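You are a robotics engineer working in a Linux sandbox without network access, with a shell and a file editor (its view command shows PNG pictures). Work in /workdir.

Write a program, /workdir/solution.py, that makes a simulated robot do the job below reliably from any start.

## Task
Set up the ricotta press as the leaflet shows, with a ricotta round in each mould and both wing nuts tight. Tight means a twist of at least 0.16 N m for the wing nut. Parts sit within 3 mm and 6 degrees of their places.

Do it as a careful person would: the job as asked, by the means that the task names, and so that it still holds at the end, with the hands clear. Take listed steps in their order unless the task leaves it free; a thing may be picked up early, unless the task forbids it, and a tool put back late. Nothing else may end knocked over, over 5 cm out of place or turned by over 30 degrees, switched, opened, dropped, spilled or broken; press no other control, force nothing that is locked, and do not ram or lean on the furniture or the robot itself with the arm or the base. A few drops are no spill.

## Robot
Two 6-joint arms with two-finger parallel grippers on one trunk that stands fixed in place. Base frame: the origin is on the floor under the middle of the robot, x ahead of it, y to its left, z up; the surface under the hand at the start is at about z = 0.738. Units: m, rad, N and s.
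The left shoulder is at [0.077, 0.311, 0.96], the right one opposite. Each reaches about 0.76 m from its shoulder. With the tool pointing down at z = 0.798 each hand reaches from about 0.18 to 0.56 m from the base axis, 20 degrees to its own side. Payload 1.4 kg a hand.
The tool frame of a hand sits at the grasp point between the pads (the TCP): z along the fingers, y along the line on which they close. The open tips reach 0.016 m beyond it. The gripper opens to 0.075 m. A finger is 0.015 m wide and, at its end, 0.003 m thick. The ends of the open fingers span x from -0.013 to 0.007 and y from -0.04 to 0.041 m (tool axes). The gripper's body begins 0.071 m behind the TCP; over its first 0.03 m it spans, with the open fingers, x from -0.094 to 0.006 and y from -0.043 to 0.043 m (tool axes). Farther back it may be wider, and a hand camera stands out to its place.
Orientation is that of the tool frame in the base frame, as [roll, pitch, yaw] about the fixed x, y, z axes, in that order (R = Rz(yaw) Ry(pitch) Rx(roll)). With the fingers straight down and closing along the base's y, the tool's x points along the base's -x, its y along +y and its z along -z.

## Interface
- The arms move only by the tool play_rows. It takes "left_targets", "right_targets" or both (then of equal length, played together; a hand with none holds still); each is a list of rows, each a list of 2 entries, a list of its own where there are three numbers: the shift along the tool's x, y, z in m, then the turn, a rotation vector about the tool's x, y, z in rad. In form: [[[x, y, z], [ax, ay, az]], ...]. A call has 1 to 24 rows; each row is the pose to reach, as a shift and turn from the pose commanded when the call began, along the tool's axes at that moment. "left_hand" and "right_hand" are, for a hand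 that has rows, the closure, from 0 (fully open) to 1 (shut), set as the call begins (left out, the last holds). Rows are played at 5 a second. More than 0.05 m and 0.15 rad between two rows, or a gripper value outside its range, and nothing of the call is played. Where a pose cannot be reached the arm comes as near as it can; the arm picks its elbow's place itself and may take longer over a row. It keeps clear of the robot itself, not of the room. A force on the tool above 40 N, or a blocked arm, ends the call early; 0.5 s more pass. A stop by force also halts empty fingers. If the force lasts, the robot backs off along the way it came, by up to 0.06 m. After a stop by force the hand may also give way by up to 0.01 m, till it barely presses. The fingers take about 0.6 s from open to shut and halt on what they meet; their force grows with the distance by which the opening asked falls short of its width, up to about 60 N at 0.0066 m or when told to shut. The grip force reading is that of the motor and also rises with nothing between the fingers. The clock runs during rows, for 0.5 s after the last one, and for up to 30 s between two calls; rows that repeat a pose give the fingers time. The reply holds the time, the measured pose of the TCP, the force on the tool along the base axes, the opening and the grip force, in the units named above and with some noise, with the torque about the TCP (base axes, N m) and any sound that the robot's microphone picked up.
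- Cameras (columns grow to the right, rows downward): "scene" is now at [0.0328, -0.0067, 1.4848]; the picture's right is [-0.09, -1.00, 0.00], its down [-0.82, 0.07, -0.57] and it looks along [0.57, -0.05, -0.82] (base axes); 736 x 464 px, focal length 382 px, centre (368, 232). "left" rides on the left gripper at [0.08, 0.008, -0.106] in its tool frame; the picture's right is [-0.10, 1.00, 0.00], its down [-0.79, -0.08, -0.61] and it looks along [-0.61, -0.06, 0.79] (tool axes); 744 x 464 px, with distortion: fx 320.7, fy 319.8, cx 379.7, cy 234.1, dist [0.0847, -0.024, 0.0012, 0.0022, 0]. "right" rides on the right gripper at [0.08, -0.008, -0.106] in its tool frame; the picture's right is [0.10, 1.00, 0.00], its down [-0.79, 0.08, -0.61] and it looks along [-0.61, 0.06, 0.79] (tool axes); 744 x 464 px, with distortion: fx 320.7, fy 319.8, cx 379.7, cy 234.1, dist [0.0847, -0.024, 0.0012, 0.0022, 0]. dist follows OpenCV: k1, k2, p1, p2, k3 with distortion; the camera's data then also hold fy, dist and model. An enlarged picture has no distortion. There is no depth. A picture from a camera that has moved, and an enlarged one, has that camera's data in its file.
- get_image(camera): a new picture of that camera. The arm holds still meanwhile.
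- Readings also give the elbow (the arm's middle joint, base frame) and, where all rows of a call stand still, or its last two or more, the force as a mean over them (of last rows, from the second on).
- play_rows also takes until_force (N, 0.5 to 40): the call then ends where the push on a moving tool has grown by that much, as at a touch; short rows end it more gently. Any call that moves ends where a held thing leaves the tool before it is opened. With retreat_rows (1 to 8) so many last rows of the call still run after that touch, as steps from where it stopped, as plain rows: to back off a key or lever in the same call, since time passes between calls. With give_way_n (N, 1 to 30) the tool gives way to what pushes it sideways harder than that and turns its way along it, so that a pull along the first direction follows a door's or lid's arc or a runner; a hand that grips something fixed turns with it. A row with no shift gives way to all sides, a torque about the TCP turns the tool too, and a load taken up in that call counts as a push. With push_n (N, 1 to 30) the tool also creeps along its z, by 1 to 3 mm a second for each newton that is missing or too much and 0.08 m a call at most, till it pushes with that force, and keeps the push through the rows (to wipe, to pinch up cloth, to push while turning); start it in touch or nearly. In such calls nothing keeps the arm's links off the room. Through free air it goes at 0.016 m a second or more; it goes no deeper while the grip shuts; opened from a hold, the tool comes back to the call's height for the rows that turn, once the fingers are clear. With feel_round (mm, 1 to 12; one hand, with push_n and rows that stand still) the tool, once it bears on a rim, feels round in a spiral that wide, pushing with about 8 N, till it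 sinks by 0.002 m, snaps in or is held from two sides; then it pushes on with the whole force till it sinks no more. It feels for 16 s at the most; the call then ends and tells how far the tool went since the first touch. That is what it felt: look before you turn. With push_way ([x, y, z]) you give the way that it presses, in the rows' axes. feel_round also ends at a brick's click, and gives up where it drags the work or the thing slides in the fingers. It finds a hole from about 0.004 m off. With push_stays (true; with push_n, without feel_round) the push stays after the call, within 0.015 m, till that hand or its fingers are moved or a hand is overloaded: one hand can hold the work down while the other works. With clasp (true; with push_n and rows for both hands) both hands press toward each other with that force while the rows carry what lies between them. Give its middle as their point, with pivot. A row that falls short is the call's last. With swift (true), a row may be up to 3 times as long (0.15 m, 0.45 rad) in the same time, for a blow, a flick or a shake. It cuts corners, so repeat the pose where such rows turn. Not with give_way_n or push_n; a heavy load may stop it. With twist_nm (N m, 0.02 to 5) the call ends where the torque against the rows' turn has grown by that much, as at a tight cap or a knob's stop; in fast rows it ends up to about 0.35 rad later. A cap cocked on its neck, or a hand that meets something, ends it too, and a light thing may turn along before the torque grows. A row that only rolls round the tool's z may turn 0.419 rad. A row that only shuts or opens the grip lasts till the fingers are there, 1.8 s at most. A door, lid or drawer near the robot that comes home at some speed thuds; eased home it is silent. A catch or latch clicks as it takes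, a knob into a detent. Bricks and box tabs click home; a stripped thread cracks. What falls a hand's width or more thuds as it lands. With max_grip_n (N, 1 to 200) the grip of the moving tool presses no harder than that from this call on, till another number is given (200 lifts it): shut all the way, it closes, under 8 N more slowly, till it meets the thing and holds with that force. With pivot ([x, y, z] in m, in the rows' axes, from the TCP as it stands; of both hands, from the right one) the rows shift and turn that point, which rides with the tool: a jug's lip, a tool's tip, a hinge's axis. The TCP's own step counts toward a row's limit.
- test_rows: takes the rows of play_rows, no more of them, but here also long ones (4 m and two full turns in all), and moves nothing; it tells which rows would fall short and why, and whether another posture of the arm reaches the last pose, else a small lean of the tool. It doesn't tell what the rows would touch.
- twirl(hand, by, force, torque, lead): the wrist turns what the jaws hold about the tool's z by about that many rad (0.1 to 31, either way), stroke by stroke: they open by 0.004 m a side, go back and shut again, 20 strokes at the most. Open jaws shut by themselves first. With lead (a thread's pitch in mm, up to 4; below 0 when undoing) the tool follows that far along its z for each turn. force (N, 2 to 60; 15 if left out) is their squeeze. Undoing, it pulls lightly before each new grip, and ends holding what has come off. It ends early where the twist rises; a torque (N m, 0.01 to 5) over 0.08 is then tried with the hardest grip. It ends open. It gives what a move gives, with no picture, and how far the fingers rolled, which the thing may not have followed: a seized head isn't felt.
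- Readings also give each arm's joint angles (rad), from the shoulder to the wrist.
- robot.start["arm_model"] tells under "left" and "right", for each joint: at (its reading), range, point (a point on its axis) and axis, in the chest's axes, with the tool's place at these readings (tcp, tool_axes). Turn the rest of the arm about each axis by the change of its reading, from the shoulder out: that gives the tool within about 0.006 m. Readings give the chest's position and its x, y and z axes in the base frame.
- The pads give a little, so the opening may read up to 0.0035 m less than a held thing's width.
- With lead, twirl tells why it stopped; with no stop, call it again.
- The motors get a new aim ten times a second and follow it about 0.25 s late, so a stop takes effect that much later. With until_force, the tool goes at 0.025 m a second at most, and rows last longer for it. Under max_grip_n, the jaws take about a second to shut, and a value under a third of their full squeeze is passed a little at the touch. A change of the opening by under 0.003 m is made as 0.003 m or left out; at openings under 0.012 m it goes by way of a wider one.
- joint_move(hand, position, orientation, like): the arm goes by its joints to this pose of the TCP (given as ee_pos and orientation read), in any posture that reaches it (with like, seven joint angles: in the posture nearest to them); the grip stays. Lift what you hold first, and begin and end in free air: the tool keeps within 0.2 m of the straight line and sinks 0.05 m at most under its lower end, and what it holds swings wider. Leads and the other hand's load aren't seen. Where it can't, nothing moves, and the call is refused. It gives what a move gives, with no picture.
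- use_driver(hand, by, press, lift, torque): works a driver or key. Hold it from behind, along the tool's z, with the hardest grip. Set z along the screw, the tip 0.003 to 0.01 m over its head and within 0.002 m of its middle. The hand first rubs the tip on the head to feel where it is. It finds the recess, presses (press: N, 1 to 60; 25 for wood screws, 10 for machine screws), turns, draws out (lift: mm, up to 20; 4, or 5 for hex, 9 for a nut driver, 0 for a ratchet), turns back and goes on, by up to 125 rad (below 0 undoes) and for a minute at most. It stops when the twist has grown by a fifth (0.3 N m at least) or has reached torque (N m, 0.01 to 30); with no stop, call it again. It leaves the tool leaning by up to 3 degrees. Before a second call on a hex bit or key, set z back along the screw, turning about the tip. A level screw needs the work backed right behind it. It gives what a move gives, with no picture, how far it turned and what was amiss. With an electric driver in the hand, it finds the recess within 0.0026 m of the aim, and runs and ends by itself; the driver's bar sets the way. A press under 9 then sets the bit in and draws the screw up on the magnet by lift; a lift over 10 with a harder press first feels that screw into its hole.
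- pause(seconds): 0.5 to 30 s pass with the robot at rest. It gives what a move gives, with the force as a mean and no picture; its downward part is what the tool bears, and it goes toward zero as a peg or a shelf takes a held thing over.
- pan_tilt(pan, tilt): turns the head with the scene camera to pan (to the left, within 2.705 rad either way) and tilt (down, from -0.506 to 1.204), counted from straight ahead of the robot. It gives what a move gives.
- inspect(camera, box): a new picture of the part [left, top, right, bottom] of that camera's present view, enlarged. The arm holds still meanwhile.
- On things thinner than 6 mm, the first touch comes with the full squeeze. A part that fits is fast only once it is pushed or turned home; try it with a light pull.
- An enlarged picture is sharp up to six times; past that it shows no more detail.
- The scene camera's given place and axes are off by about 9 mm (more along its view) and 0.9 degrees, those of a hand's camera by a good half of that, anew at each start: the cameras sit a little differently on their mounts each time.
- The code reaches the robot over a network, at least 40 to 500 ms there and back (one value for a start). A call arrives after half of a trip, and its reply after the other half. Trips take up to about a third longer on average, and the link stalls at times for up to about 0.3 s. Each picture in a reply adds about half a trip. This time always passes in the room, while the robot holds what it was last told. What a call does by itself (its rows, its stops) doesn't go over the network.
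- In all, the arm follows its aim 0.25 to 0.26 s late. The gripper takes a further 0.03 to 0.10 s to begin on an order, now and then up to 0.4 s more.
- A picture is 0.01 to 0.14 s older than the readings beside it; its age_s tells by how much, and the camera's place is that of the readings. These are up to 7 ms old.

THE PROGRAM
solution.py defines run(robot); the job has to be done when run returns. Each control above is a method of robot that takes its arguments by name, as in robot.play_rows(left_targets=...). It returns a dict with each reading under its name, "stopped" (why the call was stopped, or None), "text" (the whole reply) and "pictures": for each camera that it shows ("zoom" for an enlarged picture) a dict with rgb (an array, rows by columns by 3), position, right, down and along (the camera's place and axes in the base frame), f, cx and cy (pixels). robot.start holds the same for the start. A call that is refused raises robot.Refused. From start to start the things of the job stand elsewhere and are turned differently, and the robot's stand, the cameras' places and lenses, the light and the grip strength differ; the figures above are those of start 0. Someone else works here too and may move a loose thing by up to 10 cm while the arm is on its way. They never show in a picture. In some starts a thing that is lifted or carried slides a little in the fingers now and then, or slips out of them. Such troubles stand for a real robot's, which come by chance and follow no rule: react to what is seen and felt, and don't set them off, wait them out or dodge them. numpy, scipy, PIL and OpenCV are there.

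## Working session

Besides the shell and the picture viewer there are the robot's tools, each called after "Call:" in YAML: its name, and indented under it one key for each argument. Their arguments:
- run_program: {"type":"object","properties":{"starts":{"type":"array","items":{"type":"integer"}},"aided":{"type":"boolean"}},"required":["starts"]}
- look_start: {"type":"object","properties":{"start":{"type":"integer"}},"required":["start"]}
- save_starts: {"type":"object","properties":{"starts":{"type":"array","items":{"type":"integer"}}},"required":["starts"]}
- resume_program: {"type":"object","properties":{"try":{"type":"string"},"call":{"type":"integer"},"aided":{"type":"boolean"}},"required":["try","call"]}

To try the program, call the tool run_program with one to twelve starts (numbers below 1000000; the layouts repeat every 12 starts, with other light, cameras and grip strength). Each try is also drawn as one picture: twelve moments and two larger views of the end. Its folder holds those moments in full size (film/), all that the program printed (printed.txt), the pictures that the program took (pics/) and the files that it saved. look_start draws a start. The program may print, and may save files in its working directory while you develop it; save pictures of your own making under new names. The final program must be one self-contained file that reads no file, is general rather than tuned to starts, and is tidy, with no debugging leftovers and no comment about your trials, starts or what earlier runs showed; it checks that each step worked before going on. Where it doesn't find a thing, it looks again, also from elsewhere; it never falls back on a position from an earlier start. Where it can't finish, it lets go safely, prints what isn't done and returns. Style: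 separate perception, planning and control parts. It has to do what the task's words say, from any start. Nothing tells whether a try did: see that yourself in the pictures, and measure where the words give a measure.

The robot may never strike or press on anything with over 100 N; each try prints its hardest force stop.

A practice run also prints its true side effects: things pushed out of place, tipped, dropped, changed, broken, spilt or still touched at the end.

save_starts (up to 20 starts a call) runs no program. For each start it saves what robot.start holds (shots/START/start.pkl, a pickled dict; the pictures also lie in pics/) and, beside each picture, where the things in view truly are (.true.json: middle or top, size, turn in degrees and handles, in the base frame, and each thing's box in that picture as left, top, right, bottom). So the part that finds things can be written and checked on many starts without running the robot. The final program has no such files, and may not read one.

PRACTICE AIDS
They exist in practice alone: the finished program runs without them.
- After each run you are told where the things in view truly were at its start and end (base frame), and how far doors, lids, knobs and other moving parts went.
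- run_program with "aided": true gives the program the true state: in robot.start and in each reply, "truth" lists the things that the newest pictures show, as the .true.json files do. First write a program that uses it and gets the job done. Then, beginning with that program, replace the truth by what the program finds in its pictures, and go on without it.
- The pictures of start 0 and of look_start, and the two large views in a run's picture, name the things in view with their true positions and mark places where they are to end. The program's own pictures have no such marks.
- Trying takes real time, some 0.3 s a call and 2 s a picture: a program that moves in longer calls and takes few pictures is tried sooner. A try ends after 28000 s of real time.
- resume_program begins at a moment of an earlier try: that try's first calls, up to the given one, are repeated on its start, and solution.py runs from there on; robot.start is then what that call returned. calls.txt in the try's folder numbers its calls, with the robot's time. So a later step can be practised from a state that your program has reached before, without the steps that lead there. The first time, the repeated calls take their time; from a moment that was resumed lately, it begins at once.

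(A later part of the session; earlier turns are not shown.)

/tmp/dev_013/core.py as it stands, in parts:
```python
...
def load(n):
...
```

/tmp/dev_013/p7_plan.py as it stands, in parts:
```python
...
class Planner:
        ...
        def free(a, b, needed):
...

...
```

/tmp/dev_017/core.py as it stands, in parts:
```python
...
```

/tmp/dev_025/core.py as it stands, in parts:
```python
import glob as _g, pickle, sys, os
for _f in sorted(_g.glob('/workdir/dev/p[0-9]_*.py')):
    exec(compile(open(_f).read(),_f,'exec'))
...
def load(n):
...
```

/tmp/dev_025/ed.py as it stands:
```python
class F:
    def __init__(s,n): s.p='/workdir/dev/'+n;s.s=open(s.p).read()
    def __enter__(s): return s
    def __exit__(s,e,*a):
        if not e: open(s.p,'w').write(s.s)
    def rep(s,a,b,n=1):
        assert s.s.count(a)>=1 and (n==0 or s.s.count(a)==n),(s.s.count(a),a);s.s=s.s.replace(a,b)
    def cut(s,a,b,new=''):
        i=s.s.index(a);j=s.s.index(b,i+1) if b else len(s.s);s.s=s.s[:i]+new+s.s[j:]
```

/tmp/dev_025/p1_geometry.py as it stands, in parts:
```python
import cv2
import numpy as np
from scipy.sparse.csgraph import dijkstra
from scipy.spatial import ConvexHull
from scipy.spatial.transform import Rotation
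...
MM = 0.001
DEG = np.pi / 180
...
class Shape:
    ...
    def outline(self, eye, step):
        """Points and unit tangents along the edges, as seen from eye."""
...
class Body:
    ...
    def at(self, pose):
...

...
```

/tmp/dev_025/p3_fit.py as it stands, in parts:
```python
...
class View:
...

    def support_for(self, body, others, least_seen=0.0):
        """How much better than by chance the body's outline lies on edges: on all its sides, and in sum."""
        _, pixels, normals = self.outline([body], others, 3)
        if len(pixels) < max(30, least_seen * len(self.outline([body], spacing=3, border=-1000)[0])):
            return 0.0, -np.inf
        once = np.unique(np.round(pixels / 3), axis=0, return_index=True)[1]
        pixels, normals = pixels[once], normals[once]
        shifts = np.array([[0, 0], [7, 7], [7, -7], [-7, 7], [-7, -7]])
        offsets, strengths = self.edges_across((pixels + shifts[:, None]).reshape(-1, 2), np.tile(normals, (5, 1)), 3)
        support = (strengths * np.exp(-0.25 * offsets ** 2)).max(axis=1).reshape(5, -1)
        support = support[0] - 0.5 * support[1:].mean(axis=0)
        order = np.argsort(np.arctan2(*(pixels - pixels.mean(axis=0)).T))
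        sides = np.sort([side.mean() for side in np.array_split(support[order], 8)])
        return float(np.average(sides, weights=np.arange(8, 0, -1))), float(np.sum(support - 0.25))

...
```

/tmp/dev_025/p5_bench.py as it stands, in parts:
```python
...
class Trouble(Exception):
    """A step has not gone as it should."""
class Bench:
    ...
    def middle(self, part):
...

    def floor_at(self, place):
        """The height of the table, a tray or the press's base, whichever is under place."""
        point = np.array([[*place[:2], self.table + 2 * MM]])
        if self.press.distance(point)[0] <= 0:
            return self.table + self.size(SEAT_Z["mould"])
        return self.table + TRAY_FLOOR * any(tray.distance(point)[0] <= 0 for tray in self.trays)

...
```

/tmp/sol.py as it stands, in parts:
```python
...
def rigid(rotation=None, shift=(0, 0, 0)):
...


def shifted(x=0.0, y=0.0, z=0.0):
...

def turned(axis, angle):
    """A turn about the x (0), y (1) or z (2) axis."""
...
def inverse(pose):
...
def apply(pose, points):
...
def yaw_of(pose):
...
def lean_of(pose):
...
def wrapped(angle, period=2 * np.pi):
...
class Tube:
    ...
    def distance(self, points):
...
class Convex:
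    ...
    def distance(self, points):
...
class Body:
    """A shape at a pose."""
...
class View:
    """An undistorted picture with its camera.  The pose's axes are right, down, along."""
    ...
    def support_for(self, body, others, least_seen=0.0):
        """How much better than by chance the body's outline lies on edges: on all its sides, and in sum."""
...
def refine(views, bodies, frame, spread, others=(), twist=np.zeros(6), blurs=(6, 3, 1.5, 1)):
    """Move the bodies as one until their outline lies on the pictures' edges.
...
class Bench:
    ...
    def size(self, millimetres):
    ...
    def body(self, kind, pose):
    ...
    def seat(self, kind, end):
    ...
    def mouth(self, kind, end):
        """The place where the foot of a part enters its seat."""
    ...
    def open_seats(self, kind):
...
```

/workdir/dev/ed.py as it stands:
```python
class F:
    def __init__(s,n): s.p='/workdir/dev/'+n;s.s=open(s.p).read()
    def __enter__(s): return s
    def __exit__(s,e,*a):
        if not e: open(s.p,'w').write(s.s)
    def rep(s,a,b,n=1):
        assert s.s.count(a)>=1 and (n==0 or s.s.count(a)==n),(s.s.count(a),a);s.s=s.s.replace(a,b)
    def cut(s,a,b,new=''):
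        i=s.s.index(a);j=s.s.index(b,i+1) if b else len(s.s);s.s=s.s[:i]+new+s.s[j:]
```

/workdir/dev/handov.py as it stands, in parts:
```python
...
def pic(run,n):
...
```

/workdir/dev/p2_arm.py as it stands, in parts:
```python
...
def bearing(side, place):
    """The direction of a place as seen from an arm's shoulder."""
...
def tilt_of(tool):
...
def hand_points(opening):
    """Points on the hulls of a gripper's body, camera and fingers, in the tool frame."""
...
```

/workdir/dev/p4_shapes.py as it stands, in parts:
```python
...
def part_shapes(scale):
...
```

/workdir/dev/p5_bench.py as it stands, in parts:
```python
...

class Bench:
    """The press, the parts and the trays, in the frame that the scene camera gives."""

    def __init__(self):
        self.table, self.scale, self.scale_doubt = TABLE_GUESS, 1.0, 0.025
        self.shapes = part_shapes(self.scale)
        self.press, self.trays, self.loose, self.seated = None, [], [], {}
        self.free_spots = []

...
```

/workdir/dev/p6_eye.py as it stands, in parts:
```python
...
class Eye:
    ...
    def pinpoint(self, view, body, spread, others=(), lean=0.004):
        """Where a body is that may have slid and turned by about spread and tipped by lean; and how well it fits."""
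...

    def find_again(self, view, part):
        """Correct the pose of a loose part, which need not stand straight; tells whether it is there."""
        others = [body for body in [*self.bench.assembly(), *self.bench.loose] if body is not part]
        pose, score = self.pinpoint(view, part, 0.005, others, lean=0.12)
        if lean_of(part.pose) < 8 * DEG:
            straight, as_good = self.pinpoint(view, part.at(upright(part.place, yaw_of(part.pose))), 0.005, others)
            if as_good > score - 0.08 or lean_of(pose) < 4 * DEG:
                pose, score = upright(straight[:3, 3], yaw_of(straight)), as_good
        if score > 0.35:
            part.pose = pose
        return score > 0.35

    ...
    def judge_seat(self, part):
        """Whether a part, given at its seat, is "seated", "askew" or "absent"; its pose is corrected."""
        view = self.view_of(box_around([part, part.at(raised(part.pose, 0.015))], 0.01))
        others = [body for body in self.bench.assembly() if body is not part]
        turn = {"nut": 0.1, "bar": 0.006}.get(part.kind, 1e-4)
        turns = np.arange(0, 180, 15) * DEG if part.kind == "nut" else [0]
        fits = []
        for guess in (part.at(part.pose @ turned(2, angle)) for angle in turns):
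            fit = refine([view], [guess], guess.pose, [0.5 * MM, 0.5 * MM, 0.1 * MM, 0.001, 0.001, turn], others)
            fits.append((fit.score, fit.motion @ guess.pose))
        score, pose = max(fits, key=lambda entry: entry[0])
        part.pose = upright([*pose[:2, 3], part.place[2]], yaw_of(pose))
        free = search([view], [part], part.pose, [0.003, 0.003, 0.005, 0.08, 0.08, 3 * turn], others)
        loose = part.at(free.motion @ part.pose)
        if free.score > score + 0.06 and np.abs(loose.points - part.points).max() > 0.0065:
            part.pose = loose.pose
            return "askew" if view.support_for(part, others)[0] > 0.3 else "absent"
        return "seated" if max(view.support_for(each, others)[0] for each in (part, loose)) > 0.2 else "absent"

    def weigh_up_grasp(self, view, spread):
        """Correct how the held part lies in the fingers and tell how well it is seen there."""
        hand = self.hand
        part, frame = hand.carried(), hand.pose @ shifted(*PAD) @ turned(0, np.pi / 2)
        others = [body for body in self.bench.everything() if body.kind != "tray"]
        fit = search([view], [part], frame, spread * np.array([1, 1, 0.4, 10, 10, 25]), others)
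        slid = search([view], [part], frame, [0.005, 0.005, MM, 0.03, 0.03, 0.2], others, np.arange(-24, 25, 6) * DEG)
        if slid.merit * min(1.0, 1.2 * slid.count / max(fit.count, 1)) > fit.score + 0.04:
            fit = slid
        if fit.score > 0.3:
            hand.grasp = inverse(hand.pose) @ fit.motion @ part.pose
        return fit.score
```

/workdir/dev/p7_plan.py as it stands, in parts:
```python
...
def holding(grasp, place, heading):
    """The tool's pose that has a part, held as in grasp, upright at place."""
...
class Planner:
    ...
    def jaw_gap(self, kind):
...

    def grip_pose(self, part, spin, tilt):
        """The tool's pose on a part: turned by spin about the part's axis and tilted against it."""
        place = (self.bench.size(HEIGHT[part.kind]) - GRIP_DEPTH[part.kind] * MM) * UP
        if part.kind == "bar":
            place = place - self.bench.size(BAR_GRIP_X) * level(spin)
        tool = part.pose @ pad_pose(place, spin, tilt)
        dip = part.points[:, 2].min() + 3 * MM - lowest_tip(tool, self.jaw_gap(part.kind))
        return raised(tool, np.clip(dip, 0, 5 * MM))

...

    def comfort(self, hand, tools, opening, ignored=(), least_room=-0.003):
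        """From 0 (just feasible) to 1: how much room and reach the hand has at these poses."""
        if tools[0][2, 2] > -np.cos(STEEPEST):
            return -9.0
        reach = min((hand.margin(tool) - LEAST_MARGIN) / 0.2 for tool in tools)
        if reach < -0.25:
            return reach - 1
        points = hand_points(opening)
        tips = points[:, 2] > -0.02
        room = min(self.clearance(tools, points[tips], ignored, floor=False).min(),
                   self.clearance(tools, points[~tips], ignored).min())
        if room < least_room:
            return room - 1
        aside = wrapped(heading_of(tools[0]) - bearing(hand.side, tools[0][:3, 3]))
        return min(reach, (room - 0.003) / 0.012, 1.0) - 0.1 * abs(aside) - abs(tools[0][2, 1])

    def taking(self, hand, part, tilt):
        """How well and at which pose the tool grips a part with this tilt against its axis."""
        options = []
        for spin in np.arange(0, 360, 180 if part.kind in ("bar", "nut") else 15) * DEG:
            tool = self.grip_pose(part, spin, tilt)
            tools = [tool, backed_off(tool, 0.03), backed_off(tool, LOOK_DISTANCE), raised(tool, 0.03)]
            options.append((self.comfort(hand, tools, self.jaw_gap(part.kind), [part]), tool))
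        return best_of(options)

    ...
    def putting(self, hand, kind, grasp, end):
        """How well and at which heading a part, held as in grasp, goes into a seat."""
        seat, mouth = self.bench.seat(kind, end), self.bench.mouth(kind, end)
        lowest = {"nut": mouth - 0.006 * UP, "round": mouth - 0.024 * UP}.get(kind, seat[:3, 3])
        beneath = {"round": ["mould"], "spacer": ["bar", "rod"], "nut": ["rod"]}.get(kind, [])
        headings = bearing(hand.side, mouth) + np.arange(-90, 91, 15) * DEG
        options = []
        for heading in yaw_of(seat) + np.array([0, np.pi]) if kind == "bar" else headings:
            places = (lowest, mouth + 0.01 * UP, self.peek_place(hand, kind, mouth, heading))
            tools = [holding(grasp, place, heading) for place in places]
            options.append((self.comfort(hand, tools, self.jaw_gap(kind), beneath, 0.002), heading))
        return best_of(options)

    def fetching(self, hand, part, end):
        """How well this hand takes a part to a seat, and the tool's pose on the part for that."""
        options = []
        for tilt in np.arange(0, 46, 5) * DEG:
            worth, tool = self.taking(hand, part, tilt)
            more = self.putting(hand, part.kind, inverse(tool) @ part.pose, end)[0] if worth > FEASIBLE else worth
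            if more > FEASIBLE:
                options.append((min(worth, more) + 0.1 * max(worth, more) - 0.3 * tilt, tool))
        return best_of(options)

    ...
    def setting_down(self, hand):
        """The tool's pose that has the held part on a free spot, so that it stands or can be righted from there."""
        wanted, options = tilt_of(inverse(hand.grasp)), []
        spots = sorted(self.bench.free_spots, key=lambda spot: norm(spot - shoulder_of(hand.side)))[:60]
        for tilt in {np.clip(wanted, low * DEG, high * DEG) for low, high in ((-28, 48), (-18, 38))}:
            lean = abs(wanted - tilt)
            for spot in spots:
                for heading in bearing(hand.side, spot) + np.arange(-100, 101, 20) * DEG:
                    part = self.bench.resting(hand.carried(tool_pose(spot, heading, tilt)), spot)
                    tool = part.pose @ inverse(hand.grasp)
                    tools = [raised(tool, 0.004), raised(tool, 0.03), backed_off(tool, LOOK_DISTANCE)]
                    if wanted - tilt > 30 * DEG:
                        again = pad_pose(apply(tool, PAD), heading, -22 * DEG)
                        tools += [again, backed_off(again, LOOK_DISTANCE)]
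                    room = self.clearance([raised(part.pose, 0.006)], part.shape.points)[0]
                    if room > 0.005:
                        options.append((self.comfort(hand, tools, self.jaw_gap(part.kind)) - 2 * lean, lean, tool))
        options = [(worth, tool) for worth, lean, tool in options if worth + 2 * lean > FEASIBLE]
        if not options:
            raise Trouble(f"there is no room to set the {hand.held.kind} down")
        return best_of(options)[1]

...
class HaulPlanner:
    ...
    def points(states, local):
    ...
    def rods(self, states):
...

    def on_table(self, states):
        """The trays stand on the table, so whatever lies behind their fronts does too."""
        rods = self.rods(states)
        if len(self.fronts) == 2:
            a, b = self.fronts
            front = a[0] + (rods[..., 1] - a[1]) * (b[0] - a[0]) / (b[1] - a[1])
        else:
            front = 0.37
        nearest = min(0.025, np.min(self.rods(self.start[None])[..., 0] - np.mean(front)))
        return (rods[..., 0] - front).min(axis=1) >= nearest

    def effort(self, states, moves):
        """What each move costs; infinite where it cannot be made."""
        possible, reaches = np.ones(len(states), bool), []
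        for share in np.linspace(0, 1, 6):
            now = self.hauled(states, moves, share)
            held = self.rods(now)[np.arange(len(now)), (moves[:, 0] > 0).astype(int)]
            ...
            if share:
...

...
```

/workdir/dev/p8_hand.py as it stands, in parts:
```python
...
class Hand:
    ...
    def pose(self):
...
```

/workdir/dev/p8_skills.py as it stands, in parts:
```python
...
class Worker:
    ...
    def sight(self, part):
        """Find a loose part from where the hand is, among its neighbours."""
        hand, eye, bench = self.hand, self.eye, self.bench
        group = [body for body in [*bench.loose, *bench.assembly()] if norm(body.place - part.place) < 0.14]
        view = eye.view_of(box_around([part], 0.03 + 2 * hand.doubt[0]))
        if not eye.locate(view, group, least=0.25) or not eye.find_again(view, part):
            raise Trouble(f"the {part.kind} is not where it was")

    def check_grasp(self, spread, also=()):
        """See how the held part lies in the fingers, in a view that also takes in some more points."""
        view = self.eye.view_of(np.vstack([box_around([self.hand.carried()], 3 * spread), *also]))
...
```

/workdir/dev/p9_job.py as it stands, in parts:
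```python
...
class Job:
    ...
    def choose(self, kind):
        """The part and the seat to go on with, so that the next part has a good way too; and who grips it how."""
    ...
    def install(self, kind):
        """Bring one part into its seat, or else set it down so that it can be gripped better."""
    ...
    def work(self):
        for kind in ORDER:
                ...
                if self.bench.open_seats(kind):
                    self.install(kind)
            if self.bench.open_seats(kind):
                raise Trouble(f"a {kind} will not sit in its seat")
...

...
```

```bash
cd /workdir/dev && python3 - <<'E'
from ed import F
with F('p7_plan.py') as f:
    f.rep("np.arange(-90, 91, 15) * DEG\n        options","np.arange(-105, 106, 7.5) * DEG\n        options")
    f.rep("for tilt in np.arange(0, 46, 5) * DEG:\n            worth, tool = self.taking","for tilt in np.arange(0, 49, 4) * DEG:\n            worth, tool = self.taking")
E
cat > /tmp/plan2.py <<'E'
import sys; sys.path.insert(0,'/workdir/dev')
from core import *
import glob,time
from multiprocessing import Pool
def one(d):
    job=pickle.load(open(sorted(glob.glob(d+'/ck_*ready.pkl'),key=lambda p:int(p.split('ck_')[1].split('_')[0]))[0],'rb'))
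    b=job.bench;out=[];P=job.planner;t=time.process_time()
    for kind in ORDER:
        while b.open_seats(kind):
            part,end,w,tool=job.choose(kind);h=w.hand
            g=inverse(tool)@part.pose;put,hd=P.putting(h,kind,g,end);m=b.mouth(kind,end)
            T=[holding(g,p,hd) for p in (m-.024*UP if kind=='round' else b.seat(kind,end)[:3,3],m+.01*UP)]
            if kind in ORDER[:3]: out.append('%s%s t%d h%d r%d m%.1f|'%(kind[0],h.side[0],round(tilt_of(tool)/DEG),wrapped(hd-bearing(h.side,m))/DEG,1e3*min(b.rod(e).distance(apply(x,hand_points(o))).min() for e in ENDS for x in T for o in (P.jaw_gap(kind),b.size(WIDTH[kind]))),min(map(h.margin,T+[tool]))))
            b.loose.remove(part);b.seated[kind,end]=b.body(kind,b.seat(kind,end))
    return d[-4:-1]+' '+' '.join(out)+' %ds'%(time.process_time()-t)
for l in Pool(4).map(one,sorted(glob.glob('/workdir/runs/%s_*/'%sys.argv[1]))): print(l)
E
nproc; python3 /tmp/plan2.py 026
```

```text
2
156 ml t48 h82 r13 m0.3| ml t36 h-22 r5 m0.3| rl t36 h-22 r14 m0.4| rl t12 h-7 r14 m0.4| fl t12 h-45 r6 m0.3| fl t4 h0 r21 m0.4| 22s
157 ml t20 h-22 r9 m0.3| ml t39 h-14 r15 m0.5| rl t12 h-29 r11 m0.4| rl t4 h0 r26 m0.5| fl t8 h-37 r5 m0.4| fl t0 h0 r32 m0.3| 24s
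158 ml t48 h82 r17 m0.3| ml t36 h-22 r11 m0.3| rl t16 h-29 r6 m0.4| rl t12 h-7 r18 m0.5| fl t16 h-45 r6 m0.4| fl t4 h0 r24 m0.4| 20s
159 ml t36 h-15 r12 m0.5| ml t16 h-14 r14 m0.4| rl t12 h-22 r7 m0.4| rl t4 h0 r30 m0.5| fl t4 h-37 r5 m0.3| fl t0 h0 r36 m0.4| 25s
160 ml t16 h-29 r13 m0.3| ml t32 h-29 r8 m0.6| rl t0 h67 r16 m0.3| rl t12 h-15 r18 m0.5| fl t0 h-45 r4 m0.3| fl t0 h0 r23 m0.4| 21s
161 ml t48 h90 r16 m0.2| ml t40 h-22 r15 m0.3| rl t36 h-15 r13 m0.5| rl t17 h-14 r17 m0.3| fl t36 h-7 r15 m0.5| fl t4 h0 r25 m0.3| 20s
162 ml t24 h-45 r7 m0.3| ml t40 h-14 r15 m0.3| rl t16 h-22 r4 m0.3| rl t12 h0 r16 m0.4| fl t16 h-37 r6 m0.3| fl t4 h0 r29 m0.4| 26s
163 ml t16 h-22 r14 m0.3| ml t36 h-22 r10 m0.4| rl t32 h-22 r10 m0.4| rl t4 h0 r23 m0.3| fl t36 h-7 r15 m0.3| fl t4 h0 r24 m0.3| 29s
164 ml t44 h82 r13 m0.2| ml t32 h-29 r9 m0.3| rl t28 h-29 r7 m0.3| rl t8 h0 r15 m0.4| fl t32 h-22 r16 m0.3| fl t4 h0 r21 m0.3| 24s
165 ml t16 h-15 r14 m0.2| ml t40 h-14 r16 m0.4| rl t16 h-22 r5 m0.3| rl t4 h0 r28 m0.4| fl t16 h-37 r6 m0.3| fl t4 h0 r30 m0.3| 25s
166 ml t0 h82 r17 m0.4| ml t8 h-45 r14 m0.4| rl t8 h-22 r6 m0.3| rl t0 h0 r29 m0.3| fl t8 h-37 r5 m0.3| fl t0 h0 r32 m0.3| 27s
167 ml t36 h-59 r11 m0.3| mr t48 h29 r17 m0.3| rl t36 h-59 r17 m0.3| rl t12 h0 r20 m0.3| fr t24 h29 r15 m0.3| fl t8 h0 r27 m0.3| 25s
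```

```bash
cd /workdir/dev && python3 - <<'E'
from ed import F
with F('p7_plan.py') as f:
    f.rep("def comfort(self, hand, tools, opening, ignored=(), least_room=-0.003):","def comfort(self, hand, tools, points, ignored=(), least_room=-0.003):")
    f.rep("""        points = hand_points(opening)
        tips =""","""        tips =""")
    f.rep("""    def grip_pose(self""",'''    def swept_hand(self, kind):
        """The hand's points with the fingers shut on a part of this kind, and opened off it."""
        return np.vstack([hand_points(self.bench.size(WIDTH[kind])), hand_points(self.jaw_gap(kind))])

    def grip_pose(self''')
    f.rep("""        options = []
        for spin in""","""        points, options = hand_points(self.jaw_gap(part.kind)), []
        for spin in""")
    f.rep("self.comfort(hand, tools, self.jaw_gap(part.kind), [part])","self.comfort(hand, tools, points, [part])")
    f.rep("""        options = []
        for heading in yaw_of(seat)""","""        points, options = self.swept_hand(kind), []
        for heading in yaw_of(seat)""")
    f.rep("self.comfort(hand, tools, self.jaw_gap(kind), beneath, 0.002)","self.comfort(hand, tools, points, beneath, 0.002)")
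    f.rep("wanted, options = tilt_of(inverse(hand.grasp)), []","wanted, points, options = tilt_of(inverse(hand.grasp)), self.swept_hand(hand.held.kind), []")
    f.rep("self.comfort(hand, tools, self.jaw_gap(part.kind)) - 2 * lean","self.comfort(hand, tools, points) - 2 * lean")
E
python3 /tmp/plan2.py 026
```

```text
156 ml t48 h82 r13 m0.3| ml t40 h-22 r11 m0.5| rl t40 h-14 r18 m0.4| rl t12 h-7 r14 m0.4| fl t0 h104 r21 m0.3| fl t4 h0 r21 m0.4| 28s
157 ml t20 h-22 r9 m0.3| ml t39 h-14 r15 m0.5| rl t12 h-37 r17 m0.4| rl t4 h0 r26 m0.5| fl t0 h90 r28 m0.3| fl t0 h0 r32 m0.3| 30s
158 ml t48 h82 r17 m0.3| ml t40 h-22 r18 m0.5| rl t16 h-45 r16 m0.4| rl t12 h-7 r18 m0.5| fl t32 h-15 r15 m0.4| fl t4 h0 r24 m0.4| 25s
159 ml t40 h-15 r19 m0.5| ml t16 h-14 r14 m0.4| rl t12 h-29 r15 m0.4| rl t4 h0 r30 m0.5| fl t0 h82 r21 m0.3| fl t0 h0 r36 m0.4| 31s
160 ml t16 h-29 r13 m0.3| ml t40 h-29 r16 m0.6| rl t0 h67 r16 m0.3| rl t12 h-15 r18 m0.5| fl t0 h67 r18 m0.3| fl t0 h0 r23 m0.4| 24s
161 ml t48 h90 r16 m0.2| ml t40 h-22 r15 m0.3| rl t40 h-7 r17 m0.5| rl t17 h-14 r17 m0.3| fl t36 h-7 r15 m0.5| fl t4 h0 r25 m0.3| 23s
162 ml t24 h-45 r7 m0.3| ml t40 h-14 r15 m0.3| rl t36 h-14 r15 m0.3| rl t12 h0 r16 m0.4| fl t32 h-14 r16 m0.3| fl t4 h0 r29 m0.4| 29s
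163 ml t16 h-22 r14 m0.3| ml t40 h-22 r17 m0.4| rl t40 h-7 r16 m0.3| rl t4 h0 r23 m0.3| fl t36 h-7 r15 m0.3| fl t4 h0 r24 m0.3| 33s
164 ml t44 h82 r13 m0.2| ml t40 h-22 r15 m0.3| rl t36 h-22 r15 m0.3| rl t8 h0 r15 m0.4| fl t32 h-22 r16 m0.3| fl t4 h0 r21 m0.3| 28s
165 ml t16 h-15 r14 m0.2| ml t40 h-14 r16 m0.4| rl t16 h-37 r14 m0.3| rl t4 h0 r28 m0.4| fl t32 h-14 r17 m0.4| fl t4 h0 r30 m0.3| 28s
166 ml t0 h82 r17 m0.4| ml t8 h-45 r14 m0.4| rl t8 h-37 r14 m0.3| rl t0 h0 r29 m0.3| fl t0 h104 r34 m0.3| fl t0 h0 r32 m0.3| 31s
167 ml t40 h-59 r18 m0.3| mr t48 h29 r17 m0.3| rl t36 h-59 r17 m0.3| rl t12 h0 r20 m0.3| fr t24 h29 r15 m0.3| fl t8 h0 r27 m0.3| 29s
```

```bash
cd /workdir && cat > /tmp/fl.py <<'E'
import sys; sys.path.insert(0,'/workdir/dev')
from handov import *
import handov,functools
handov.load=functools.lru_cache(None)(load)
ims=[]
for r in sys.argv[1:]:
 seen=set()
 for f in pickle.load(open('/workdir/runs/'+r+'/fits.pkl','rb')):
  B=f['bodies'][0]
  if f['who'] in('pinpoint','judge_seat','weigh_up_grasp') and B.kind=='mould' and f['n'] not in seen:
    seen.add(f['n']);v=View(pic(r,f['n']));v.pose=f['pose'];v.screens=f['screens'];s=B.shape.circles[0][2]/.029
    a=Body(part_shapes(s)['mould'],f['fit'].motion@B.pose,'mould');b=a.at(a.pose@shifted(z=.06*s)@turned(0,np.pi));out=[]
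    for x in (a,b):
        ft=refine([v],[x],rigid(None,x.points.mean(0)),[.001]*3+[.02]*3,f['others'],blurs=(3,1.5,1));x.pose=ft.motion@x.pose;out.append((round(ft.score,2),*np.round(v.support_for(x,f['others']),2).tolist()))
    print(r[-3:],f['n'],f['who'][:5],round(lean_of(a.pose)/DEG),out)
E
python3 /tmp/fl.py 027_start176 029_start181 026_start166
```

```text
176 119 pinpo 0 [(0.66, 0.61, 167.84), (0.69, 0.61, 128.47)]
176 122 pinpo 1 [(0.62, 0.56, 151.21), (0.67, 0.59, 123.43)]
176 128 weigh 4 [(0.55, 0.52, 93.51), (0.53, 0.46, 70.52)]
176 167 judge 1 [(0.63, 0.44, 125.2), (0.63, 0.51, 96.87)]
176 171 pinpo 1 [(0.59, 0.42, 101.43), (0.62, 0.49, 78.6)]
176 173 pinpo 7 [(0.51, 0.37, 75.24), (0.54, 0.41, 53.43)]
176 272 judge 14 [(0.18, 0.1, -71.57), (0.24, 0.12, -31.07)]
176 277 judge 2 [(0.22, 0.15, -47.78), (0.28, 0.17, -3.68)]
176 291 pinpo 86 [(0.36, 0.31, 35.6), (0.69, 0.57, 87.27)]
176 294 pinpo 86 [(0.38, 0.26, 27.35), (0.68, 0.53, 105.21)]
176 300 weigh 90 [(0.28, 0.21, -6.04), (0.66, 0.59, 175.81)]
176 308 weigh 5 [(0.28, 0.2, -11.68), (0.53, 0.46, 151.96)]
176 337 weigh 2 [(0.25, 0.16, -57.33), (0.62, 0.57, 202.4)]
176 402 pinpo 180 [(0.72, 0.6, 98.31), (0.44, 0.33, 36.35)]
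176 404 pinpo 179 [(0.58, 0.61, 111.01), (0.29, 0.25, 10.04)]
176 411 weigh 178 [(0.67, 0.6, 238.34), (0.38, 0.29, 56.15)]
176 473 judge 20 [(0.27, 0.14, -23.43), (0.27, 0.13, -16.83)]
176 478 judge 3 [(0.23, 0.16, -51.48), (0.27, 0.15, -16.63)]
176 493 pinpo 1 [(0.68, 0.58, 199.41), (0.67, 0.54, 138.7)]
176 498 pinpo 1 [(0.62, 0.55, 173.98), (0.59, 0.5, 122.12)]
176 505 weigh 3 [(0.6, 0.54, 191.25), (0.71, 0.59, 158.36)]
176 514 weigh 0 [(0.52, 0.47, 165.41), (0.55, 0.46, 124.49)]
176 536 judge 1 [(0.6, 0.51, 164.02), (0.62, 0.5, 112.95)]
176 541 pinpo 89 [(0.6, 0.62, 138.63), (0.74, 0.68, 137.26)]
176 543 pinpo 89 [(0.58, 0.6, 139.25), (0.72, 0.67, 142.35)]
176 550 weigh 90 [(0.6, 0.62, 191.27), (0.71, 0.67, 191.31)]
176 561 weigh 1 [(0.52, 0.53, 89.96), (0.63, 0.54, 87.48)]
176 580 judge 0 [(0.45, 0.39, 98.07), (0.73, 0.6, 146.88)]
181 118 pinpo 0 [(0.64, 0.55, 168.91), (0.67, 0.55, 135.9)]
181 120 pinpo 1 [(0.54, 0.48, 148.39), (0.57, 0.49, 115.85)]
181 127 weigh 2 [(0.48, 0.41, 143.56), (0.56, 0.48, 121.76)]
181 160 weigh 1 [(0.47, 0.49, 167.3), (0.53, 0.47, 126.24)]
181 177 weigh 0 [(0.48, 0.44, 185.06), (0.53, 0.45, 144.29)]
181 179 weigh 1 [(0.45, 0.45, 150.17), (0.53, 0.47, 118.53)]
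181 199 judge 1 [(0.55, 0.5, 173.2), (0.61, 0.49, 129.52)]
181 203 pinpo 0 [(0.57, 0.48, 138.84), (0.51, 0.47, 85.67)]
181 205 pinpo 1 [(0.59, 0.51, 167.17), (0.54, 0.46, 108.16)]
181 212 weigh 2 [(0.52, 0.44, 181.82), (0.58, 0.53, 151.75)]
181 221 weigh 0 [(0.48, 0.45, 150.11), (0.58, 0.49, 125.14)]
181 248 weigh 3 [(0.5, 0.44, 177.74), (0.59, 0.48, 141.34)]
181 251 weigh 0 [(0.48, 0.45, 140.02), (0.53, 0.46, 102.87)]
166 94 pinpo 2 [(0.62, 0.5, 114.05), (0.68, 0.51, 88.58)]
166 96 pinpo 1 [(0.62, 0.5, 120.73), (0.67, 0.52, 99.14)]
166 102 weigh 1 [(0.65, 0.49, 242.58), (0.76, 0.6, 212.58)]
166 110 weigh 0 [(0.63, 0.49, 197.43), (0.67, 0.51, 145.3)]
166 126 judge 1 [(0.6, 0.46, 166.39), (0.59, 0.42, 86.78)]
166 130 pinpo 0 [(0.62, 0.52, 121.97), (0.67, 0.51, 88.92)]
166 132 pinpo 0 [(0.6, 0.48, 122.41), (0.63, 0.47, 84.9)]
166 139 weigh 2 [(0.63, 0.47, 227.37), (0.68, 0.56, 195.73)]
166 147 weigh 0 [(0.64, 0.48, 153.86), (0.67, 0.55, 133.3)]
166 167 judge 0 [(0.61, 0.46, 132.26), (0.54, 0.37, 70.58)]
```

```bash
cd /workdir/dev && python3 - <<'E'
from ed import F
with F('p1_geometry.py') as f:
    f.rep("from scipy.spatial import ConvexHull","from scipy.spatial import ConvexHull, KDTree")
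with F('p3_fit.py') as f:
    f.rep('''    def support_for(self, body, others, least_seen=0.0):
        """How much better than by chance the body's outline lies on edges: on all its sides, and in sum."""
        _, pixels, normals = self.outline([body], others, 3)
''','''    def support_for(self, body, others, least_seen=0.0, own_edges=False):
        """How much better than by chance the body's outline lies on edges: on all its sides, and in sum.

        With own_edges, edges that the others account for are left out.
        """
        _, pixels, normals = self.outline([body], others, 3)
        if own_edges:
            own = KDTree(self.outline(others, [body], 2)[1]).query(pixels)[0] > 3
            pixels, normals = pixels[own], normals[own]
''')
with F('p5_bench.py') as f:
    f.rep('''    def floor_at(self, place):''','''    def turned_over(self, part):
        return part.at(part.pose @ shifted(z=self.size(HEIGHT[part.kind])) @ turned(0, np.pi))

    def over_rim(self, points):
        """Whether any of these points lies over or in the rim of a tray."""
        points = np.column_stack([points[:, :2], np.full(len(points), self.table + TRAY_RIM - MM)])
        return any(tray.distance(points).min() < MM for tray in self.trays)

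    def floor_at(self, place):''')
E
cat > /tmp/j.py <<'E'
import sys,glob; sys.path.insert(0,'/workdir/dev')
from handov import *
import handov,functools,collections
from multiprocessing import Pool
handov.load=functools.lru_cache(None)(load)
def one(r):
  out=[];J={int(l.split()[0]):l.split()[3] for l in open('/workdir/runs/'+r+'/dbg.txt') if ' judge ' in l}
  for f in pickle.load(open('/workdir/runs/'+r+'/fits.pkl','rb')):
    if f['who']=='judge_seat':
      v=View(pic(r,f['n']));v.pose=f['pose'];v.screens=f['screens'];a=f['bodies'][0];b=a.at(f['fit'].motion@a.pose)
      out.append((a.kind,J.get(f['n']),r[-3:],f['n'],round(np.abs(a.points-b.points).max()*1e3),[round(v.support_for(x,f['others'],0,o)[0],2) for o in (False,True) for x in (a,b)]))
  return out
R=sum(Pool(2).map(one,[d.split('/')[-2] for d in sorted(glob.glob('/workdir/runs/02[67]_*/fits.pkl'))]),[])
for k in ORDER:
  S=[x for x in R if x[0]==k and x[1]=='seated'];print(k,len(S),[x[2:] for x in sorted(S,key=lambda x:max(x[5][2:]))[:3]],'far',[x[2:] for x in S if x[4]>6][:4])
  for verdict in ('askew','absent'): print('   ',verdict,[x[2:] for x in sorted(R,key=lambda x:-max(x[5][2:])) if x[0]==k and x[1]==verdict][:4])
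E
python3 /tmp/j.py
```

```text
mould 38 [('176', 580, 1, [0.36, 0.39, 0.36, 0.39]), ('175', 256, 0, [0.44, 0.44, 0.43, 0.43]), ('166', 126, 1, [0.41, 0.46, 0.4, 0.45])] far []
    askew [('168', 164, 24, [0.01, 0.43, 0.0, 0.43]), ('168', 391, 25, [0.01, 0.42, 0.0, 0.43]), ('176', 167, 33, [0.02, 0.44, 0.0, 0.43]), ('168', 539, 23, [0.01, 0.41, 0.0, 0.4])]
    absent [('176', 478, 13, [0.04, 0.15, 0.03, 0.14]), ('176', 277, 12, [0.03, 0.14, 0.02, 0.12]), ('176', 473, 24, [0.01, 0.14, 0.0, 0.12]), ('168', 488, 22, [0.02, 0.11, 0.01, 0.1])]
round 36 [('166', 255, 2, [0.36, 0.38, 0.36, 0.38]), ('166', 213, 2, [0.37, 0.41, 0.38, 0.41]), ('175', 394, 1, [0.39, 0.41, 0.39, 0.41])] far [('156', 229, 24, [0.49, 0.21, 0.56, 0.07]), ('161', 283, 9, [0.52, 0.31, 0.54, 0.29]), ('173', 430, 19, [0.48, 0.34, 0.52, 0.16]), ('174', 440, 25, [0.47, 0.25, 0.49, 0.14])]
    askew [('173', 284, 21, [0.0, 0.34, 0.0, 0.24])]
    absent [('173', 334, 18, [0.02, 0.1, 0.03, 0.01]), ('173', 325, 19, [0.01, 0.14, 0.01, -0.0])]
follower 35 [('162', 366, 4, [0.39, 0.33, 0.38, 0.3]), ('175', 496, 9, [0.37, 0.3, 0.38, 0.21]), ('179', 562, 6, [0.4, 0.34, 0.38, 0.27])] far [('157', 366, 9, [0.44, 0.38, 0.45, 0.29]), ('159', 360, 9, [0.48, 0.39, 0.47, 0.3]), ('166', 329, 8, [0.39, 0.34, 0.39, 0.22]), ('173', 574, 9, [0.45, 0.38, 0.44, 0.31])]
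    askew []
    absent [('170', 478, 9, [0.02, 0.17, 0.0, 0.11]), ('170', 367, 11, [0.04, 0.14, 0.02, 0.1]), ('170', 766, 9, [0.05, 0.18, 0.03, 0.1]), ('170', 1002, 9, [0.03, 0.18, -0.0, 0.1])]
bar 17 [('163', 513, 2, [0.52, 0.54, 0.5, 0.51]), ('175', 580, 1, [0.53, 0.55, 0.53, 0.54]), ('162', 457, 3, [0.55, 0.55, 0.55, 0.56])] far [('169', 489, 20, [0.58, 0.33, 0.58, 0.3])]
    askew []
    absent []
spacer 32 [('158', 504, 1, [0.29, 0.45, 0.3, 0.46]), ('160', 553, 1, [0.27, 0.47, 0.27, 0.46]), ('167', 672, 3, [0.37, 0.47, 0.37, 0.47])] far []
    askew []
    absent []
nut 31 [('159', 596, 2, [0.39, 0.41, 0.38, 0.4]), ('169', 659, 1, [0.42, 0.43, 0.43, 0.43]), ('157', 561, 2, [0.3, 0.44, 0.31, 0.45])] far []
    askew []
    absent [('173', 1209, 14, [0.02, 0.26, 0.03, 0.22]), ('173', 1101, 13, [0.02, 0.26, 0.02, 0.21]), ('173', 1155, 14, [0.02, 0.25, 0.02, 0.21]), ('173', 1272, 13, [0.02, 0.25, 0.02, 0.21])]
```

```bash
cd /workdir/dev && sed -i 's/self.outline(others, \[body\], 2)\[1\]/self.outline(others, spacing=2)[1]/' p3_fit.py && python3 /tmp/j.py | cut -c1-250
```

```text
mould 38 [('176', 580, 1, [0.36, 0.39, 0.36, 0.39]), ('175', 256, 0, [0.44, 0.44, 0.45, 0.45]), ('166', 167, 1, [0.41, 0.46, 0.42, 0.48])] far []
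    askew [('168', 539, 23, [0.01, 0.41, -0.0, 0.23]), ('168', 164, 24, [0.01, 0.43, 0.0, 0.16]), ('168', 294, 28, [0.02, 0.38, 0.0, 0.0]), ('168', 391, 25, [0.01, 0.42, 0.0, 0.0])]
    absent [('176', 478, 13, [0.04, 0.15, 0.03, 0.12]), ('176', 277, 12, [0.03, 0.14, 0.02, 0.11]), ('168', 493, 14, [0.03, 0.09, 0.02, 0.09]), ('176', 473, 24, [0.01, 0.14, -0.0, 0.04])]
round 36 [('166', 255, 2, [0.36, 0.38, 0.36, 0.38]), ('166', 213, 2, [0.37, 0.41, 0.38, 0.41]), ('175', 394, 1, [0.39, 0.41, 0.39, 0.41])] far [('156', 229, 24, [0.49, 0.21, 0.56, -0.02]), ('161', 283, 9, [0.52, 0.31, 0.54, 0.29]), ('173', 430, 19, [
    askew [('173', 284, 21, [0.0, 0.34, 0.0, 0.0])]
    absent [('173', 334, 18, [0.02, 0.1, 0.03, 0.01]), ('173', 325, 19, [0.01, 0.14, 0.01, -0.0])]
follower 35 [('175', 496, 9, [0.37, 0.3, 0.36, 0.12]), ('166', 329, 8, [0.39, 0.34, 0.37, 0.15]), ('162', 366, 4, [0.39, 0.33, 0.38, 0.29])] far [('157', 366, 9, [0.44, 0.38, 0.44, 0.29]), ('159', 360, 9, [0.48, 0.39, 0.48, 0.27]), ('166', 329, 8, [0
    askew []
    absent [('170', 375, 12, [0.06, 0.16, 0.04, 0.01]), ('170', 766, 9, [0.05, 0.18, 0.03, 0.01]), ('170', 367, 11, [0.04, 0.14, 0.02, -0.0]), ('170', 1183, 9, [0.04, 0.18, 0.02, 0.01])]
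bar 17 [('163', 513, 2, [0.52, 0.54, 0.48, 0.51]), ('175', 580, 1, [0.53, 0.55, 0.53, 0.54]), ('162', 457, 3, [0.55, 0.55, 0.55, 0.55])] far [('169', 489, 20, [0.58, 0.33, 0.58, 0.3])]
    askew []
    absent []
spacer 32 [('158', 504, 1, [0.29, 0.45, 0.31, 0.47]), ('160', 553, 1, [0.27, 0.47, 0.28, 0.47]), ('167', 672, 3, [0.37, 0.47, 0.37, 0.47])] far []
    askew []
    absent []
nut 31 [('159', 596, 2, [0.39, 0.41, 0.37, 0.38]), ('169', 659, 1, [0.42, 0.43, 0.41, 0.41]), ('157', 561, 2, [0.3, 0.44, 0.32, 0.45])] far []
    askew []
    absent [('173', 1209, 14, [0.02, 0.26, 0.03, 0.06]), ('173', 1272, 13, [0.02, 0.25, 0.01, 0.06]), ('173', 767, 15, [0.03, 0.26, 0.02, 0.05]), ('173', 911, 15, [0.02, 0.26, 0.02, 0.05])]
```

```bash
cd /workdir/dev && python3 - <<'E'
from ed import F
with F('p1_geometry.py') as f:
    f.rep("import cv2\n","from contextlib import suppress\n\nimport cv2\n")
with F('p5_bench.py') as f:
    f.rep('''class Bench:''','''class ChangeOfPlan(Trouble):
    """A part lies otherwise than was planned for; where everything is, is still known."""


class Bench:''')
with F('p6_eye.py') as f:
    f.rep('''    def find_again(self, view, part):''','''    def is_other_way_up(self, view, part, others):
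        """Whether this is a mould with its opening where its bottom is thought to be."""
        def evidence(guess):
            fit = refine([view], [guess], rigid(None, self.bench.middle(part)), np.repeat([MM, 0.02], 3), others,
                         blurs=(3, 1.5, 1))
            return view.support_for(guess.at(fit.motion @ guess.pose), others)[1]

        return part.kind == "mould" and evidence(self.bench.turned_over(part)) > evidence(part) + 15

    def find_again(self, view, part):''')
    f.rep('''        if lean_of(part.pose) < 8 * DEG:
''','''        if self.is_other_way_up(view, part.at(pose), others):
            pose, score = self.pinpoint(view, self.bench.turned_over(part.at(pose)), 0.005, others, lean=0.12)
        elif lean_of(part.pose) < 8 * DEG:
''')
    f.cut('''        if free.score > score + 0.06 and''','''    def weigh_up_grasp''','''        as_seated, as_found = (view.support_for(each, others, own_edges=True)[0] for each in (part, loose))
        is_off = np.abs(loose.points - part.points).max() > 0.0065
        if is_off and free.score > score + 0.06 and as_found > 0.3:
            part.pose = loose.pose
            return "askew"
        if as_seated < 0.2 and (is_off or as_found < 0.2):
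            return "absent"
        if self.is_other_way_up(view, part, others):
            part.pose = self.bench.turned_over(part).pose
            return "askew"
        return "seated"

''')
with F('p8_skills.py') as f:
    f.rep('''        hand, eye, bench = self.hand, self.eye, self.bench
        group =''','''        hand, eye, bench, axis = self.hand, self.eye, self.bench, part.pose[:3, 2]
        group =''')
    f.rep('''            raise Trouble(f"the {part.kind} is not where it was")
''','''            raise Trouble(f"the {part.kind} is not where it was")
        if axis @ part.pose[:3, 2] < 0:
            raise ChangeOfPlan(f"the {part.kind} lies the other way round")
''')
with F('p9_job.py') as f:
    f.rep('''                    self.install(kind)
''','''                    with suppress(ChangeOfPlan):
                        self.install(kind)
''')
with F('p7_plan.py') as f:
    f.cut('''    def on_table(self, states):''','''    def effort(''','''    def behind_front(self, states):
        """How far the rods and the middle of the press lie behind the fronts of the trays."""
        points = np.concatenate([self.rods(states), states[:, None, :2]], axis=1)
        if len(self.fronts) != 2:
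            return points[..., 0] - 0.37
        a, b = self.fronts
        return points[..., 0] - a[0] - (points[..., 1] - a[1]) * (b[0] - a[0]) / (b[1] - a[1])

    def on_table(self, states):
        """The trays stand on the table, so whatever lies behind their fronts does too."""
        return np.all(self.behind_front(states) >= np.minimum(0.025, self.behind_front(self.start[None])), axis=1)

''')
E
python3 - <<'E'
import pickle,glob
L=pickle.load(open('/workdir/runs/027_start173/log.pkl','rb'))
for i,e in enumerate(L):
    t=[(x['centre'],x['yaw'],x['tilt']) for x in e[2].get('truth',[]) if x['name']=='wing nut' and x['tilt']>30]
    if t and 730<i<830: print(i,e[1].get('camera'),t,[round(b) for b in e[1].get('box',[])])
E
grep -n "nut" /workdir/dev/falltest.py | head -5; ls /workdir/runs/018*/drops.pkl
```

```text
735 None [([0.425, -0.294, 0.849], -89.0, 49)] []
736 None [([0.458, -0.137, 0.741], -6.0, 90)] []
737 None [([0.458, -0.137, 0.741], -6.0, 90)] []
738 None [([0.458, -0.137, 0.741], -6.0, 90)] []
739 None [([0.458, -0.137, 0.741], -6.0, 90)] []
740 None [([0.458, -0.137, 0.741], -6.0, 90)] []
741 None [([0.458, -0.137, 0.741], -6.0, 90)] []
742 None [([0.458, -0.137, 0.741], -6.0, 90)] []
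743 scene [([0.458, -0.137, 0.741], -6.0, 90)] [295, 207, 442, 300]
744 scene [([0.458, -0.137, 0.741], -6.0, 90)] [103, 84, 633, 418]
745 scene [([0.458, -0.137, 0.741], -6.0, 90)] [89, 162, 343, 321]
746 scene [([0.458, -0.137, 0.741], -6.0, 90)] [241, 162, 495, 321]
747 scene [([0.458, -0.137, 0.741], -6.0, 90)] [393, 161, 647, 321]
748 scene [([0.458, -0.137, 0.741], -6.0, 90)] [412, 228, 560, 321]
749 scene [([0.458, -0.137, 0.741], -6.0, 90)] [347, 203, 494, 296]
750 scene [([0.458, -0.137, 0.741], -6.0, 90)] [347, 203, 494, 296]
751 scene [([0.458, -0.137, 0.741], -6.0, 90)] [347, 203, 494, 296]
752 scene [([0.458, -0.137, 0.741], -6.0, 90)] [347, 203, 494, 296]
753 scene [([0.458, -0.137, 0.741], -6.0, 90)] [347, 203, 494, 296]
754 None [([0.458, -0.137, 0.741], -6.0, 90)] []
755 None [([0.458, -0.137, 0.741], -6.0, 90)] []
756 None [([0.458, -0.137, 0.741], -6.0, 90)] []
757 None [([0.458, -0.137, 0.741], -6.0, 90)] []
758 left [([0.458, -0.137, 0.741], -6.0, 90)] [0, 0, 744, 464]
759 left [([0.458, -0.137, 0.741], -6.0, 90)] [248, 57, 497, 213]
760 None [([0.458, -0.137, 0.741], -6.0, 90)] []
761 None [([0.458, -0.137, 0.741], -6.0, 90)] []
762 None [([0.458, -0.137, 0.741], -6.0, 90)] []
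763 None [([0.458, -0.137, 0.741], -6.0, 90)] []
764 None [([0.458, -0.137, 0.741], -6.0, 90)] []
765 None [([0.458, -0.137, 0.741], -6.0, 90)] []
766 right [([0.458, -0.137, 0.741], -6.0, 90)] [0, 0, 744, 464]
767 right [([0.458, -0.137, 0.741], -6.0, 90)] [229, 43, 506, 216]
768 None [([0.458, -0.137, 0.741], -6.0, 90)] []
769 None [([0.458, -0.137, 0.741], -6.0, 90)] []
770 scene [([0.458, -0.137, 0.741], -6.0, 90)] [89, 162, 343, 321]
771 scene [([0.458, -0.137, 0.741], -6.0, 90)] [241, 162, 495, 321]
772 scene [([0.458, -0.137, 0.741], -6.0, 90)] [393, 161, 647, 321]
773 scene [([0.458, -0.137, 0.741], -6.0, 90)] [291, 122, 438, 215]
774 scene [([0.458, -0.137, 0.741], -6.0, 90)] [348, 202, 495, 295]
775 scene [([0.458, -0.137, 0.741], -6.0, 90)] [380, 249, 527, 342]
776 scene [([0.458, -0.137, 0.741], -6.0, 90)] [239, 221, 386, 314]
777 scene [([0.458, -0.137, 0.741], -6.0, 90)] [239, 222, 386, 314]
778 None [([0.458, -0.137, 0.741], -6.0, 90)] []
779 None [([0.458, -0.137, 0.741], -6.0, 90)] []
780 None [([0.458, -0.137, 0.741], -6.0, 90)] []
781 left [([0.458, -0.137, 0.741], -6.0, 90)] [105, 148, 558, 430]
782 left [([0.458, -0.137, 0.741], -6.0, 90)] [291, 97, 613, 298]
783 left [([0.458, -0.137, 0.741], -6.0, 90)] [286, 199, 526, 348]
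784 left [([0.458, -0.137, 0.741], -6.0, 90)] [167, 0, 569, 251]
785 left [([0.458, -0.137, 0.741], -6.0, 90)] [272, 257, 421, 350]
786 left [([0.458, -0.137, 0.741], -6.0, 90)] [301, 209, 450, 302]
787 left [([0.458, -0.137, 0.741], -6.0, 90)] [262, 21, 482, 158]
788 left [([0.458, -0.137, 0.741], -6.0, 90)] [390, 127, 544, 223]
789 left [([0.458, -0.137, 0.741], -6.0, 90)] [287, 211, 436, 304]
790 None [([0.458, -0.137, 0.741], -6.0, 90)] []
791 None [([0.458, -0.137, 0.741], -6.0, 90)] []
792 None [([0.458, -0.137, 0.741], -6.0, 90)] []
793 None [([0.458, -0.137, 0.741], -6.0, 90)] []
794 right [([0.458, -0.137, 0.741], -6.0, 90)] [193, 140, 666, 435]
795 right [([0.458, -0.137, 0.741], -6.0, 90)] [141, 93, 468, 297]
796 right [([0.458, -0.137, 0.741], -6.0, 90)] [232, 198, 473, 348]
797 right [([0.458, -0.137, 0.741], -6.0, 90)] [190, 0, 592, 251]
798 right [([0.458, -0.137, 0.741], -6.0, 90)] [253, 90, 431, 200]
799 right [([0.458, -0.137, 0.741], -6.0, 90)] [279, 0, 497, 136]
800 right [([0.458, -0.137, 0.741], -6.0, 90)] [321, 213, 470, 305]
801 right [([0.458, -0.137, 0.741], -6.0, 90)] [316, 202, 465, 294]
802 right [([0.458, -0.137, 0.741], -6.0, 90)] [315, 0, 519, 127]
803 None [([0.458, -0.137, 0.741], -6.0, 90)] []
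804 None [([0.458, -0.137, 0.741], -6.0, 90)] []
805 None [([0.458, -0.137, 0.741], -6.0, 90)] []
806 None [([0.458, -0.137, 0.741], -6.0, 90)] []
807 right [([0.458, -0.137, 0.741], -6.0, 90)] [164, 0, 623, 286]
808 None [([0.458, -0.137, 0.741], -6.0, 90)] []
809 right [([0.458, -0.137, 0.741], -6.0, 90)] [118, 0, 644, 328]
810 None [([0.458, -0.137, 0.741], -6.0, 90)] []
811 None [([0.458, -0.137, 0.741], -6.0, 90)] []
812 None [([0.458, -0.137, 0.741], -6.0, 90)] []
813 None [([0.458, -0.137, 0.741], -6.0, 90)] []
814 None [([0.458, -0.137, 0.741], -6.0, 90)] []
815 None [([0.458, -0.137, 0.741], -6.0, 90)] []
816 right [([0.458, -0.137, 0.741], -6.0, 90)] [250, 122, 516, 288]
817 None [([0.458, -0.137, 0.741], -6.0, 90)] []
818 None [([0.458, -0.137, 0.741], -6.0, 90)] []
819 right [([0.458, -0.137, 0.741], -6.0, 90)] [152, 7, 744, 376]
820 None [([0.458, -0.137, 0.741], -6.0, 90)] []
821 None [([0.458, -0.137, 0.741], -6.0, 90)] []
822 right [([0.458, -0.137, 0.741], -6.0, 90)] [191, 0, 738, 341]
823 None [([0.458, -0.137, 0.741], -6.0, 90)] []
824 right [([0.458, -0.137, 0.741], -6.0, 90)] [201, 84, 516, 281]
825 right [([0.458, -0.137, 0.741], -6.0, 90)] [266, 113, 440, 221]
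826 None [([0.458, -0.137, 0.741], -6.0, 90)] []
827 None [([0.458, -0.137, 0.741], -6.0, 90)] []
828 None [([0.458, -0.137, 0.741], -6.0, 90)] []
829 None [([0.458, -0.137, 0.741], -6.0, 90)] []
/workdir/runs/018_start120/drops.pkl
/workdir/runs/018_start121/drops.pkl
/workdir/runs/018_start122/drops.pkl
/workdir/runs/018_start123/drops.pkl
/workdir/runs/018_start124/drops.pkl
/workdir/runs/018_start127/drops.pkl
```

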